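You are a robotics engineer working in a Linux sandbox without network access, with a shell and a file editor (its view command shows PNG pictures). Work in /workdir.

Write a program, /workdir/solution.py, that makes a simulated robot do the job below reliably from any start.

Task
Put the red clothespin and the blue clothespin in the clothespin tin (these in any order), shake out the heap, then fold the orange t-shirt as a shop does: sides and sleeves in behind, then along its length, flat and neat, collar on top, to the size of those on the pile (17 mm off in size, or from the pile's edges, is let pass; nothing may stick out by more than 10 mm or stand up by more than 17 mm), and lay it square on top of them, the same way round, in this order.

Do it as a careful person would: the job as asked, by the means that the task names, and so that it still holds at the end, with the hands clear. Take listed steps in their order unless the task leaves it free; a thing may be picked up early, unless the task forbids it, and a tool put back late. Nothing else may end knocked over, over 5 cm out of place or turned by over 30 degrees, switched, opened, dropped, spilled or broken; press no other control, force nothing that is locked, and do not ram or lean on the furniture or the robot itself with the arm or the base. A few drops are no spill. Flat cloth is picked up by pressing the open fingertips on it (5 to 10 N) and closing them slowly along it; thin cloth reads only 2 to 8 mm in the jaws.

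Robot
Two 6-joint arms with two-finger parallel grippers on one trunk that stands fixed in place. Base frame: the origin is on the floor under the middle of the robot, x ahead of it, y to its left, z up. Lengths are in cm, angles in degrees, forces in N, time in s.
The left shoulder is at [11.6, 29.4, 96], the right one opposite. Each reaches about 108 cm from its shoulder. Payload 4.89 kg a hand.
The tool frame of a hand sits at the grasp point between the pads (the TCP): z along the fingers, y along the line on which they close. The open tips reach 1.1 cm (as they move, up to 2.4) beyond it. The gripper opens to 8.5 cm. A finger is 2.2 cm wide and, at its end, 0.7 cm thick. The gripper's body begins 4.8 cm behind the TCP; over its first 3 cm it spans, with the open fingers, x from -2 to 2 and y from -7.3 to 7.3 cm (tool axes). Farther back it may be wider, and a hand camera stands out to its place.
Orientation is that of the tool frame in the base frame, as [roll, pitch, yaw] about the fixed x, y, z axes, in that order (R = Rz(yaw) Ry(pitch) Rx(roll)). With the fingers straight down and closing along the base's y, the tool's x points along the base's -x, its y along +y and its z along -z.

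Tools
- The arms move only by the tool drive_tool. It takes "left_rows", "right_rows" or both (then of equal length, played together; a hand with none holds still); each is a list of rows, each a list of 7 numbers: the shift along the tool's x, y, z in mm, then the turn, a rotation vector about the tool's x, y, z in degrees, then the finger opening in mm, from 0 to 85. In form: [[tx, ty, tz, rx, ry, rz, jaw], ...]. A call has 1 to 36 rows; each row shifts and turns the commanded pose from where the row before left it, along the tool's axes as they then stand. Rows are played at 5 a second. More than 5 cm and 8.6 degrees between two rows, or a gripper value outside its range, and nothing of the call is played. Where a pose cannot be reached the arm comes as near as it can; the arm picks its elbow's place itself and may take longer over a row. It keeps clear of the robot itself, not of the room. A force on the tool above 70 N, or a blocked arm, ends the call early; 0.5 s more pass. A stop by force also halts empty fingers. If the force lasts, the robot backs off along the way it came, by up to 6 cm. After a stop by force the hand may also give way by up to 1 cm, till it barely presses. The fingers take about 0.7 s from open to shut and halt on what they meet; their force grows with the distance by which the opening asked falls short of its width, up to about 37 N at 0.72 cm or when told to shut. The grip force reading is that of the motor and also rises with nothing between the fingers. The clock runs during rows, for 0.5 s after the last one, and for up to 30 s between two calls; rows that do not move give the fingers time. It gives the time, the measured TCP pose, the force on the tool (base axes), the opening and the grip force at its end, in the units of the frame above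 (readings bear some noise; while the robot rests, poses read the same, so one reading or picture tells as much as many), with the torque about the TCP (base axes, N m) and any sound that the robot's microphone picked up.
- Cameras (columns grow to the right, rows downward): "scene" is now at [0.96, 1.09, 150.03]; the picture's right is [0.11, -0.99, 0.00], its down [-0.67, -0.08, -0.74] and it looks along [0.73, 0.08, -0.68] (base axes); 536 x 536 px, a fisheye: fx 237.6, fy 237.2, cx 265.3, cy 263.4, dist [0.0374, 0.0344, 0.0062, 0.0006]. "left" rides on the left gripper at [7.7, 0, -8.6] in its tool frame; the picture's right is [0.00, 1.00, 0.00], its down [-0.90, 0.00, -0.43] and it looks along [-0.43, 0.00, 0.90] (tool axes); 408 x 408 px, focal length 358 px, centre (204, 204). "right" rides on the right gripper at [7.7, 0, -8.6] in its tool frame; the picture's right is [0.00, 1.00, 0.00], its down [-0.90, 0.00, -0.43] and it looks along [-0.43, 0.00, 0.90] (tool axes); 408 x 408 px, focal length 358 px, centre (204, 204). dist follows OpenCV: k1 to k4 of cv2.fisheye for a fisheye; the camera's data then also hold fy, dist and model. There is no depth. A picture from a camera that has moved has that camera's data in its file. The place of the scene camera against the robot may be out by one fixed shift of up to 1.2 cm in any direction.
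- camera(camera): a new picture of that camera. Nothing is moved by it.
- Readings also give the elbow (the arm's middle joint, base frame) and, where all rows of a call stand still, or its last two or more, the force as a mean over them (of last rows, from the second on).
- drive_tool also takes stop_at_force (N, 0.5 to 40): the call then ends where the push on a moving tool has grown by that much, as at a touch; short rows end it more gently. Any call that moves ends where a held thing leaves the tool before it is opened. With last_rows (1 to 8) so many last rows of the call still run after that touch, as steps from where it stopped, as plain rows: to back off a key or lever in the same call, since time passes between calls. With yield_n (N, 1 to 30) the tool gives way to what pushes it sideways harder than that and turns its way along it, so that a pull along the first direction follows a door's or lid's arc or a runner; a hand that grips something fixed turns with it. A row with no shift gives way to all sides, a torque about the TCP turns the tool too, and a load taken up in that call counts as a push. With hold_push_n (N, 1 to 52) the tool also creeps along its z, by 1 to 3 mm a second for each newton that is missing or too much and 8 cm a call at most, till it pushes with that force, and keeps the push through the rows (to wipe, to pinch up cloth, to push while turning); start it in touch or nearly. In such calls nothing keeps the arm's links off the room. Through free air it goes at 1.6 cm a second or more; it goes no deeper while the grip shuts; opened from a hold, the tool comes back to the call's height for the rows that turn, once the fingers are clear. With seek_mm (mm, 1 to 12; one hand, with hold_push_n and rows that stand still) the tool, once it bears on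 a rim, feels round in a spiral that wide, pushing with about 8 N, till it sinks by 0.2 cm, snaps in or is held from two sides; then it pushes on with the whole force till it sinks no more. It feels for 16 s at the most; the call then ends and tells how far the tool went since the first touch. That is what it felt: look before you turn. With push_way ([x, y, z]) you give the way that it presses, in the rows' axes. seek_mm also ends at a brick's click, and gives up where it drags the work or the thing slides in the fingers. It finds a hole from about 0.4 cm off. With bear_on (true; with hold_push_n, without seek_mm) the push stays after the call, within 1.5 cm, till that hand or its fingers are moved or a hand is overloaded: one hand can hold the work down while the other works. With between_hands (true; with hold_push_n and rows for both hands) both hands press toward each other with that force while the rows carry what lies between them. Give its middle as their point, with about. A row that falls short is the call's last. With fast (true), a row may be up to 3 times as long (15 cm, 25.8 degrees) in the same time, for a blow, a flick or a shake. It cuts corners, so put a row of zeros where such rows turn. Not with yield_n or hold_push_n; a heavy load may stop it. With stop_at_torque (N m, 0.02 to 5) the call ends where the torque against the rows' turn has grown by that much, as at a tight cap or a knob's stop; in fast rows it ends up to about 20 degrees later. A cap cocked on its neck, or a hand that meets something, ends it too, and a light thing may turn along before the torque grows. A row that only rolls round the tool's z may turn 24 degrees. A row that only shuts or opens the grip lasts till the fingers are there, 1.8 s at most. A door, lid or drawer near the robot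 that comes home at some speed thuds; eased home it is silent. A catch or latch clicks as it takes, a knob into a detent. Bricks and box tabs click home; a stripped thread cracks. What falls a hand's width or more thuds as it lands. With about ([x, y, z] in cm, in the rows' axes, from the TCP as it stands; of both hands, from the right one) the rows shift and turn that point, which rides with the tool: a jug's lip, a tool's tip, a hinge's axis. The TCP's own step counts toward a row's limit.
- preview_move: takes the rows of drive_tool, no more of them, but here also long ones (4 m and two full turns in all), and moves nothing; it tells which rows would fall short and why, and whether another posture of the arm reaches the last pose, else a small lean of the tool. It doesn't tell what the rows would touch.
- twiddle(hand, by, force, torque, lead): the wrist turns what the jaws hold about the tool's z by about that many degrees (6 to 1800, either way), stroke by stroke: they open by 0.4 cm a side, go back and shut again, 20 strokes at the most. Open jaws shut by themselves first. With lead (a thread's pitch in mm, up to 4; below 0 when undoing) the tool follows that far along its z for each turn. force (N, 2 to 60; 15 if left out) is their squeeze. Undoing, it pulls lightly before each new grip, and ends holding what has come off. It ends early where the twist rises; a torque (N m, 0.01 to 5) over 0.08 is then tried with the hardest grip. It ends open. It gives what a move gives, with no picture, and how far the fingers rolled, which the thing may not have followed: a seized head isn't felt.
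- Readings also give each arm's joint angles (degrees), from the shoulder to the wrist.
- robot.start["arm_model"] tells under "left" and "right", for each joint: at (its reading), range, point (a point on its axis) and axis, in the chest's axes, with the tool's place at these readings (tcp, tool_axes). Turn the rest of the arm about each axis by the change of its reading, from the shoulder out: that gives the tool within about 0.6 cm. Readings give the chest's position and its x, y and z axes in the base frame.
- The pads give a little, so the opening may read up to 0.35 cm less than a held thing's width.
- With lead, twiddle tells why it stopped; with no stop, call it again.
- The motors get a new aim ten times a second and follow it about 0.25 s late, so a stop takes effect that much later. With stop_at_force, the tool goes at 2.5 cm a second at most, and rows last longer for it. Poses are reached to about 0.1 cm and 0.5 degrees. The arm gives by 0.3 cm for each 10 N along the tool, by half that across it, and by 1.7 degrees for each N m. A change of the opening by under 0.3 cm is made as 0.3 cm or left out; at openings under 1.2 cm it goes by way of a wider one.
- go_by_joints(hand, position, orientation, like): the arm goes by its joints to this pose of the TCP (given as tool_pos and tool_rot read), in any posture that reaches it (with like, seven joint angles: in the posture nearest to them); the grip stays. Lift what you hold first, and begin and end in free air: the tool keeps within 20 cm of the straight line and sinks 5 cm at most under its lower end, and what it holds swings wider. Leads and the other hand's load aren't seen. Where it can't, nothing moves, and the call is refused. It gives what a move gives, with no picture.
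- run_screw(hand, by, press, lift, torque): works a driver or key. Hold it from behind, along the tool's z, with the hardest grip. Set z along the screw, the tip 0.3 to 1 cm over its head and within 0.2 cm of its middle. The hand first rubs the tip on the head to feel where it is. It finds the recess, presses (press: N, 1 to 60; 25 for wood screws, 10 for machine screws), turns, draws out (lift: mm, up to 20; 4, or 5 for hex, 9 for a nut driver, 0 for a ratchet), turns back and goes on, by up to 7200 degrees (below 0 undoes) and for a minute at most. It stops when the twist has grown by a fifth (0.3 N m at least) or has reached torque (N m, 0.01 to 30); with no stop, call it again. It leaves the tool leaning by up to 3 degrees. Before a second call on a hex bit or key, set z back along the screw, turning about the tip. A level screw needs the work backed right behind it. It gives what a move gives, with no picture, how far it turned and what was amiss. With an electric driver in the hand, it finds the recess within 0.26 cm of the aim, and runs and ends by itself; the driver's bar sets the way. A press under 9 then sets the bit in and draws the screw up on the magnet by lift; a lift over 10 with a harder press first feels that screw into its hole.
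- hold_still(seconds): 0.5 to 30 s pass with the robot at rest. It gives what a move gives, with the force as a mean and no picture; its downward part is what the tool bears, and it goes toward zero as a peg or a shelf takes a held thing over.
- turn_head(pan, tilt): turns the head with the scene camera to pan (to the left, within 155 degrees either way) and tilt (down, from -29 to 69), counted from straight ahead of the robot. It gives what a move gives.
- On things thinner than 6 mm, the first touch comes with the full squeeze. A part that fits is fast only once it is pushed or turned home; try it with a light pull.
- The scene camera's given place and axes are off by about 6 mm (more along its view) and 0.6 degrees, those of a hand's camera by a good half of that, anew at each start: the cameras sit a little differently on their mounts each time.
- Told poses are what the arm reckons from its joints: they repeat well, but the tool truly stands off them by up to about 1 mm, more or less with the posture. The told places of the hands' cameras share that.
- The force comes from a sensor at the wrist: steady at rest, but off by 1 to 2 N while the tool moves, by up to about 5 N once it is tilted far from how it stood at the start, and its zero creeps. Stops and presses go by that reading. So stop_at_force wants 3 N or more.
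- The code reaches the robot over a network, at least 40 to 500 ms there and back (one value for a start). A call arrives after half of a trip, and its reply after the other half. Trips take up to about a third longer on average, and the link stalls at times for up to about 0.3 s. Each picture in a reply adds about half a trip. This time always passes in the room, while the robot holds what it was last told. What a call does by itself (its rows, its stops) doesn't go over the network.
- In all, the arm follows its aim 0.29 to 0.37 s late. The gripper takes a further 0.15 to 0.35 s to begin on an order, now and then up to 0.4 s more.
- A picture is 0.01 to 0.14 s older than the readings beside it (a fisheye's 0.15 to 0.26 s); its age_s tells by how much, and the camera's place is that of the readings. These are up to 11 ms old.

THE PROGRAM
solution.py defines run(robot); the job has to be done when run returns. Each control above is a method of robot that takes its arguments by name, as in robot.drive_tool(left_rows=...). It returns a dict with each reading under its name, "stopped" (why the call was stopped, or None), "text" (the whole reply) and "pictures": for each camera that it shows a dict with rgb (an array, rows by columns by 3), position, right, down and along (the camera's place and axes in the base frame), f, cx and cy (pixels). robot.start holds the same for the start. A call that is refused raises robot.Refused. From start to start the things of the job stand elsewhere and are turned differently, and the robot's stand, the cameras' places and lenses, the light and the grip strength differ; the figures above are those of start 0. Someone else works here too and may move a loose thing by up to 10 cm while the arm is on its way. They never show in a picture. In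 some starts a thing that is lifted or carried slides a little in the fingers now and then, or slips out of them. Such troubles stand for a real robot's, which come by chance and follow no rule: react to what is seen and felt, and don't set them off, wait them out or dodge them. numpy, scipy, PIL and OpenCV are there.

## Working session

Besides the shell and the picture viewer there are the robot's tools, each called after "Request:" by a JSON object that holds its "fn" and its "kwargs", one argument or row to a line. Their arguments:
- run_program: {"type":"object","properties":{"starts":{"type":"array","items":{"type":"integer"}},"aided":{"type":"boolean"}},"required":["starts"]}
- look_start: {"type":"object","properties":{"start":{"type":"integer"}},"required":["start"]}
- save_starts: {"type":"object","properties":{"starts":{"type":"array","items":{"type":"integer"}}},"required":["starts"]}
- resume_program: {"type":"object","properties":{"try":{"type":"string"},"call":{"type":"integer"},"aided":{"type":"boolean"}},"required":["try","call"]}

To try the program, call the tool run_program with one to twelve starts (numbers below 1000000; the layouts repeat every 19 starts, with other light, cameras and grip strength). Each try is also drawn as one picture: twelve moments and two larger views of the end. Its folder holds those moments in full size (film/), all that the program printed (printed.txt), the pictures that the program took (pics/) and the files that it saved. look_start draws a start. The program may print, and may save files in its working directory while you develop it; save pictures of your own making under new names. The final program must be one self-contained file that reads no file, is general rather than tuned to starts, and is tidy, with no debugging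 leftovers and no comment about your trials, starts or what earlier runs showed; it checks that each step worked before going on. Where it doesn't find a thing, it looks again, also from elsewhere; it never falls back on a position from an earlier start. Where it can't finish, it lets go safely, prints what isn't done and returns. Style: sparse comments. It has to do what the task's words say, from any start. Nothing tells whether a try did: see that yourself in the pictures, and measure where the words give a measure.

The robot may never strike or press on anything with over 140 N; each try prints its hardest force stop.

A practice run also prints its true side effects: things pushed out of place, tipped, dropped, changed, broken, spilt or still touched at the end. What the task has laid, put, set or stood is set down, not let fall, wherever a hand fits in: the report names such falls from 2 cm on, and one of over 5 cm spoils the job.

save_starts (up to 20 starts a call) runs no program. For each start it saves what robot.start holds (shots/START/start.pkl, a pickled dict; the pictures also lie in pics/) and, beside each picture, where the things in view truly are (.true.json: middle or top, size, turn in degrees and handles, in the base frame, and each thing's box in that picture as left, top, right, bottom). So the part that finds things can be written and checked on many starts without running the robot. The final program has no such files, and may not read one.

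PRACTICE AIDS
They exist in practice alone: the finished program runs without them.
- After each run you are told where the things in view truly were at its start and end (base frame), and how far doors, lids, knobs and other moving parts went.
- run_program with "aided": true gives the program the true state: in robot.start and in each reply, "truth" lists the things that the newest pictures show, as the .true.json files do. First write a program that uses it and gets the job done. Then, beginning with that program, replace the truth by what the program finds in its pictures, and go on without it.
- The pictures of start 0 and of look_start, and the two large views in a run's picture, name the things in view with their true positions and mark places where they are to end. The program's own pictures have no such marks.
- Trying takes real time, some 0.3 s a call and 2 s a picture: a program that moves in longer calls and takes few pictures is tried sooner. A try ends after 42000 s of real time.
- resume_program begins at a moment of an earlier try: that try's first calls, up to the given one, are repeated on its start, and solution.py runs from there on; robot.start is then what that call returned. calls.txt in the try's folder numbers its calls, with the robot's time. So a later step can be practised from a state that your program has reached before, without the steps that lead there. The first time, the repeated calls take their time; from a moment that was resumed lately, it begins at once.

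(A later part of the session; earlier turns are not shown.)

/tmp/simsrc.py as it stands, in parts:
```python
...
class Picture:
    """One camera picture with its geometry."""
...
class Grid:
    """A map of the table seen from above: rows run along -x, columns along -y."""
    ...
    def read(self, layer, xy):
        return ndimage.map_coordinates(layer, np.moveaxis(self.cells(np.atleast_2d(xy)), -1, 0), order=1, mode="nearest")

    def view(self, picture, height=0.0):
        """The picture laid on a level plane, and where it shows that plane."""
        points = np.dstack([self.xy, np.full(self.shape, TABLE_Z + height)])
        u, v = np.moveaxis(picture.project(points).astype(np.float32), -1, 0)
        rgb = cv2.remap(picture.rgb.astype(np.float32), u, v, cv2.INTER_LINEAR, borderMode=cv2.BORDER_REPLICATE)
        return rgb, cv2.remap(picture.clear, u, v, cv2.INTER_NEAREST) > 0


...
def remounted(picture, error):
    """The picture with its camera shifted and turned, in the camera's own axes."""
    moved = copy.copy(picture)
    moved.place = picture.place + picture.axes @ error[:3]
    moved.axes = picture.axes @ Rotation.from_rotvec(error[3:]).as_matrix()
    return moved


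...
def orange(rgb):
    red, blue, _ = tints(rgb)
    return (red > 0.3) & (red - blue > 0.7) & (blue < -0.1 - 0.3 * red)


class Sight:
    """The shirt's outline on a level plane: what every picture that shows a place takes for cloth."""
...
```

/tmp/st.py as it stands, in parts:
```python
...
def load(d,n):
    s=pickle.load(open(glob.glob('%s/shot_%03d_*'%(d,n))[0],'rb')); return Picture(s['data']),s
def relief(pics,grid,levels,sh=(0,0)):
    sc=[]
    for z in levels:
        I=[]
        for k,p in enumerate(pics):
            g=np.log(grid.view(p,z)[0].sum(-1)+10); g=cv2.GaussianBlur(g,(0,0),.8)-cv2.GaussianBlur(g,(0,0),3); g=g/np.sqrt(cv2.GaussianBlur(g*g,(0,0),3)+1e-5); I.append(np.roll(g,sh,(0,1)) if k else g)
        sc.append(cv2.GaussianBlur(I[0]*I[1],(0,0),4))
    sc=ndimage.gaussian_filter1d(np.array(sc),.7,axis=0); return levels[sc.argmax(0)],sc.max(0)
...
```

View /tmp/o.png

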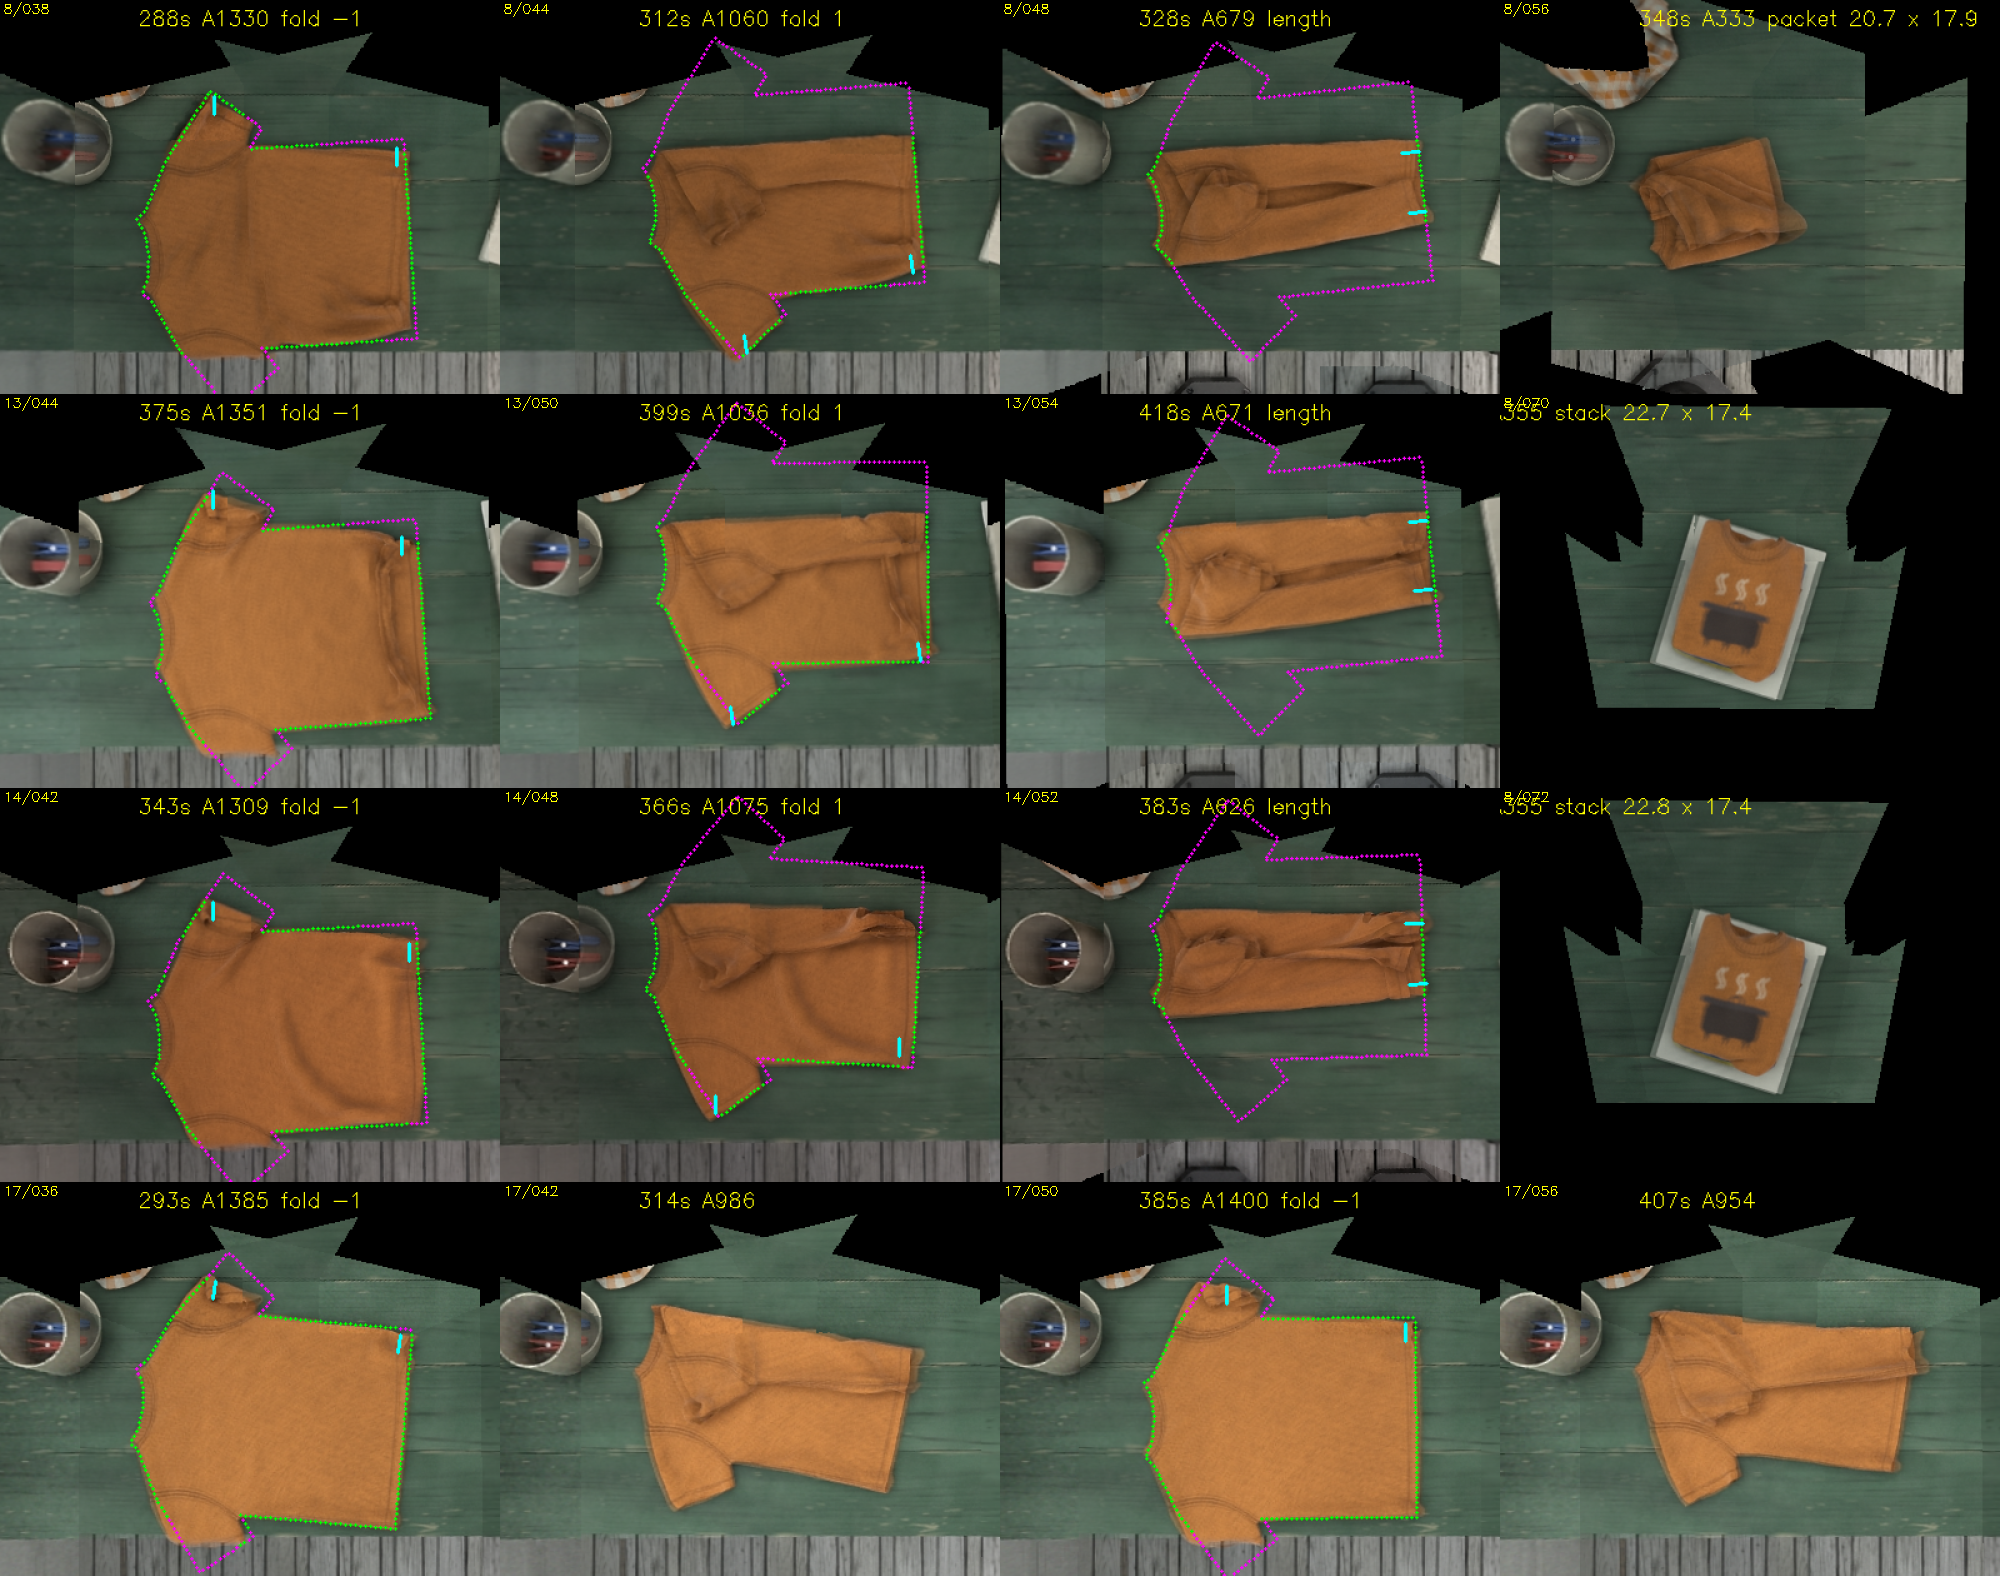

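```bash
cd /workdir/runs/009_start8; ls film; sed -n '/SIGHT 48 .*length/,/^PACKET/p' log.txt | cut -c1-260; python3 - <<'E'
import pickle,glob,cv2,numpy as np
ims=[]
for n in (48,49,50,51,52,53,58,59,60,61,63,64,66,67,68):
    f=glob.glob('shot_%03d_*'%n)[0]; im=cv2.resize(pickle.load(open(f,'rb'))['data']['rgb'][...,::-1],(408,408)); im=np.clip(im*1.5,0,255).astype(np.uint8); cv2.putText(im,f[5:-4],(3,14),0,.5,(0,255,255)); ims.append(im)
cv2.imwrite('/tmp/o.png',np.vstack([np.hstack(ims[i:i+5]) for i in range(0,15,5)]))
E
```

```text
00_0s.png
01_26s.png
02_53s.png
03_82s.png
04_109s.png
05_143s.png
06_181s.png
07_215s.png
08_270s.png
09_319s.png
10_387s.png
11_455s.png
SIGHT 48 679 True length
[332.5|4152]   drive12  left [90.66, -11.53, 82.02] [-179.7, 39.7, 96.4] F [0.7, 0.6, -0.7] w 2.75 0.0
[332.5|4152]   drive12  right [81.88, -11.59, 82.0] [180.0, 40.0, -173.8] F [1.0, -2.4, -0.6] w 2.79 0.1
[334.0|4166]   drive4  left [90.9, -11.54, 75.0] [180.0, 40.5, 96.2] F [0.3, 0.5, 4.9] w 2.75 0.1
[334.0|4166]   drive4  right [82.0, -11.57, 75.09] [179.7, 40.4, -173.9] F [0.5, -3.0, 8.4] w 2.79 0.4
  shot 48 left ([[85.2, -10.6, 74.6], [86.4, -10.3, 75.4], [87.3, 20.8, 76.6], [79.6, 21.8, 76.2]], [81.1, 30.0, 74.2], 0.47, 77.7)
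  shot 49 right ([[85.2, -10.6, 74.6], [86.4, -10.3, 75.4], [87.3, 20.8, 76.6], [79.6, 21.8, 76.2]], [81.1, 30.0, 74.2], 0.47, 77.7)
[336.5|4217]   drive6  left [90.87, -11.56, 74.99] [179.5, 40.6, 95.8] F [0.1, 0.9, 4.6] w 0.44 18.0
[336.5|4217]   drive6  right [81.89, -10.32, 75.14] [-179.9, 40.3, -173.7] F [1.6, -4.4, 7.2] w 0.21 5.0
  shot 50 left ([[86.1, -10.9, 74.6], [86.2, -10.7, 75.4], [87.3, 20.7, 76.6], [79.6, 21.7, 76.2]], [81.1, 30.0, 74.2], 0.47, 77.7)
  shot 51 right ([[86.1, -10.9, 74.6], [86.2, -10.7, 75.4], [87.3, 20.7, 76.6], [79.6, 21.7, 76.2]], [81.1, 30.0, 74.2], 0.47, 77.7)
FOLD {'left': [([90.8, -11.1, 76.0], [5.0, -40.0], -84), ([90.2, -5.6, 84.6], [5.0, -40.0], -84), ([88.7, 7.9, 89.0], [-6.0, -38.0], -84), ([87.3, 21.4, 84.6], [-6.0, -36.0], -84), ([86.6, 26.9, 77.0], [4.0, -35.0], -84), ([86.3, 29.9, 77.3], [-6.0, -35.0], -8
[342.7|4367]   drive22  left [86.59, 26.88, 77.14] [-179.9, 34.4, 96.3] F [0.1, -0.2, -0.2] w 0.4 29.9
[342.7|4367]   drive22  right [77.46, 25.09, 76.88] [-170.7, 32.6, -171.1] F [0.9, -1.7, -0.4] w 0.21 4.6
  shot 52 left ([[82.3, 26.9, 77.3], [79.7, 24.8, 75.5], [87.1, 22.9, 75.6], [79.7, 22.9, 75.4]], [80.6, 30.6, 74.2], 0.24, 81.1)
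  shot 53 right ([[82.3, 26.9, 77.3], [79.7, 24.8, 75.5], [87.1, 22.9, 75.6], [79.7, 22.9, 75.4]], [80.6, 30.6, 74.2], 0.24, 81.1)
[345.1|4425]   drive8  left [86.22, 30.48, 81.93] [180.0, 35.2, 96.1] F [0.7, 0.5, -0.4] w 1.81 0.0
[345.1|4425]   drive8  right [77.18, 28.44, 82.02] [178.6, 34.1, -174.1] F [1.1, -2.2, -0.8] w 1.81 0.1
[348.2|4431]   drive11  left [78.36, 35.21, 108.08] [179.8, -0.1, 89.7] F [0.1, 0.2, 0.1] w 8.51 0.0
[348.2|4431]   drive11  right [78.53, 4.65, 108.0] [-171.4, 5.6, -89.3] F [1.0, -0.7, -0.1] w 8.47 0.1
  shot 54 left ([[80.8, 31.1, 74.8], [79.7, 24.7, 75.6], [87.1, 22.7, 75.8], [79.7, 22.7, 75.6]], [80.6, 30.7, 74.2], 0.25, 80.8)
  shot 55 right ([[80.8, 31.1, 74.8], [79.7, 24.7, 75.6], [87.1, 22.7, 75.8], [79.7, 22.7, 75.6]], [80.6, 30.7, 74.2], 0.25, 80.8)
SIGHT 56 333 True 
SIGHT 56 333 True packet 20.7 x 17.9
PACKET [ 84.5  11.6 101.6] [ 8.3 -8.4]
```

View /tmp/o.png

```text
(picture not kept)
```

View /workdir/runs/009_start8/film.png

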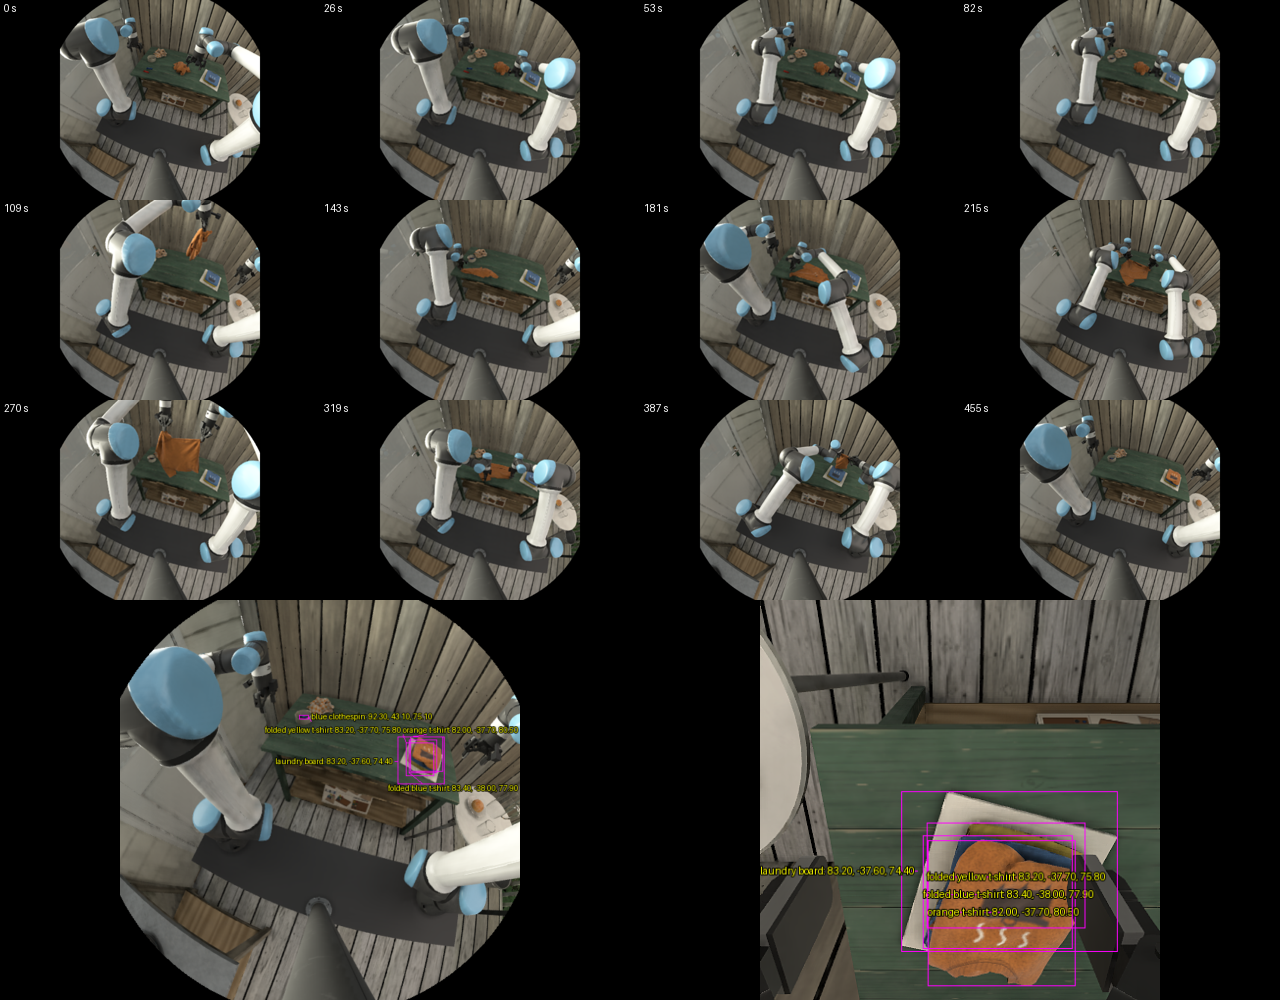

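```bash
cd /workdir/runs; for d in 008_start1 008_start5 008_start9 009_start8 009_start13 009_start14 009_start17; do echo $d $(grep "^  shot" $d/log.txt | grep -v None | awk '{print $2":"$(NF-1)$NF}' | tr -d ')' | awk -F'[:,]' '$2<0.8 && $3!=p {printf "%s ", $0; p=$3}' | rev | cut -c1-190 | rev); done
cat > /tmp/st2.py <<'E'
exec(open('/tmp/st.py').read().split('out=[]')[0])
def load(d,n):
    s=pickle.load(open(glob.glob('%s/shot_%03d_*'%(d,n))[0],'rb')); p=Picture(s['data']); return remounted(p,s['mount'][s['camera']]) if s['camera']!='scene' else p,s
out=[]
for a in sys.argv[1:]:
    d,n,base=a.split(':'); n=int(n); base=float(base)
    d='/workdir/runs/'+d; (a,s),(b,_)=load(d,n),load(d,n+1); c=Sight([a,b],base+.5).middle; g=Grid((c[0]-16,c[0]+16,c[1]-24,c[1]+24),.13)
    lv=np.arange(-.6,7,.15)+base; m=orange(g.view(a,base+1)[0])
    z,q=relief([a,b],g,lv); z=z-base
    print(n,q[m].mean(),np.percentile(z[m&(q>.45)],[5,25,50,75,95,99]).round(1),'table',np.median(z[~m&(q>.5)]))
    col=cv2.applyColorMap(np.clip(z/5*255,0,255).astype(np.uint8),cv2.COLORMAP_TURBO); col[q<.4]=0
    out.append(np.vstack([g.view(a,base+1)[0][...,::-1].astype(np.uint8)[:240,:360],col[:240,:360]]))
cv2.imwrite('/tmp/o.png',np.hstack(out))
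E
python3 /tmp/st2.py 009_start8:68:4.45 009_start8:72:4.45 008_start1:41:4.45 008_start5:41:4.45
```

```text
008_start1
008_start5
008_start9
009_start8
009_start13
009_start14
009_start17
68 0.584354 [2.3 3.2 3.6 4.  4.8 6.5] table 2.1000000000000005
72 0.6009011 [2.3 3.  3.4 3.8 4.4 6.2] table 2.250000000000001
41 0.60994583 [1.5 2.6 3.  3.4 4.  4.4] table 1.7999999999999998
41 0.5817207 [1.5 3.  3.6 4.4 5.3 6.8] table 2.55bash: rev: command not found
bash: rev: command not found
bash: rev: command not found
bash: rev: command not found
bash: rev: command not found
bash: rev: command not found
bash: rev: command not found
bash: rev: command not found
bash: rev: command not found
bash: rev: command not found
bash: rev: command not found
bash: rev: command not found
bash: rev: command not found
bash: rev: command not found
```

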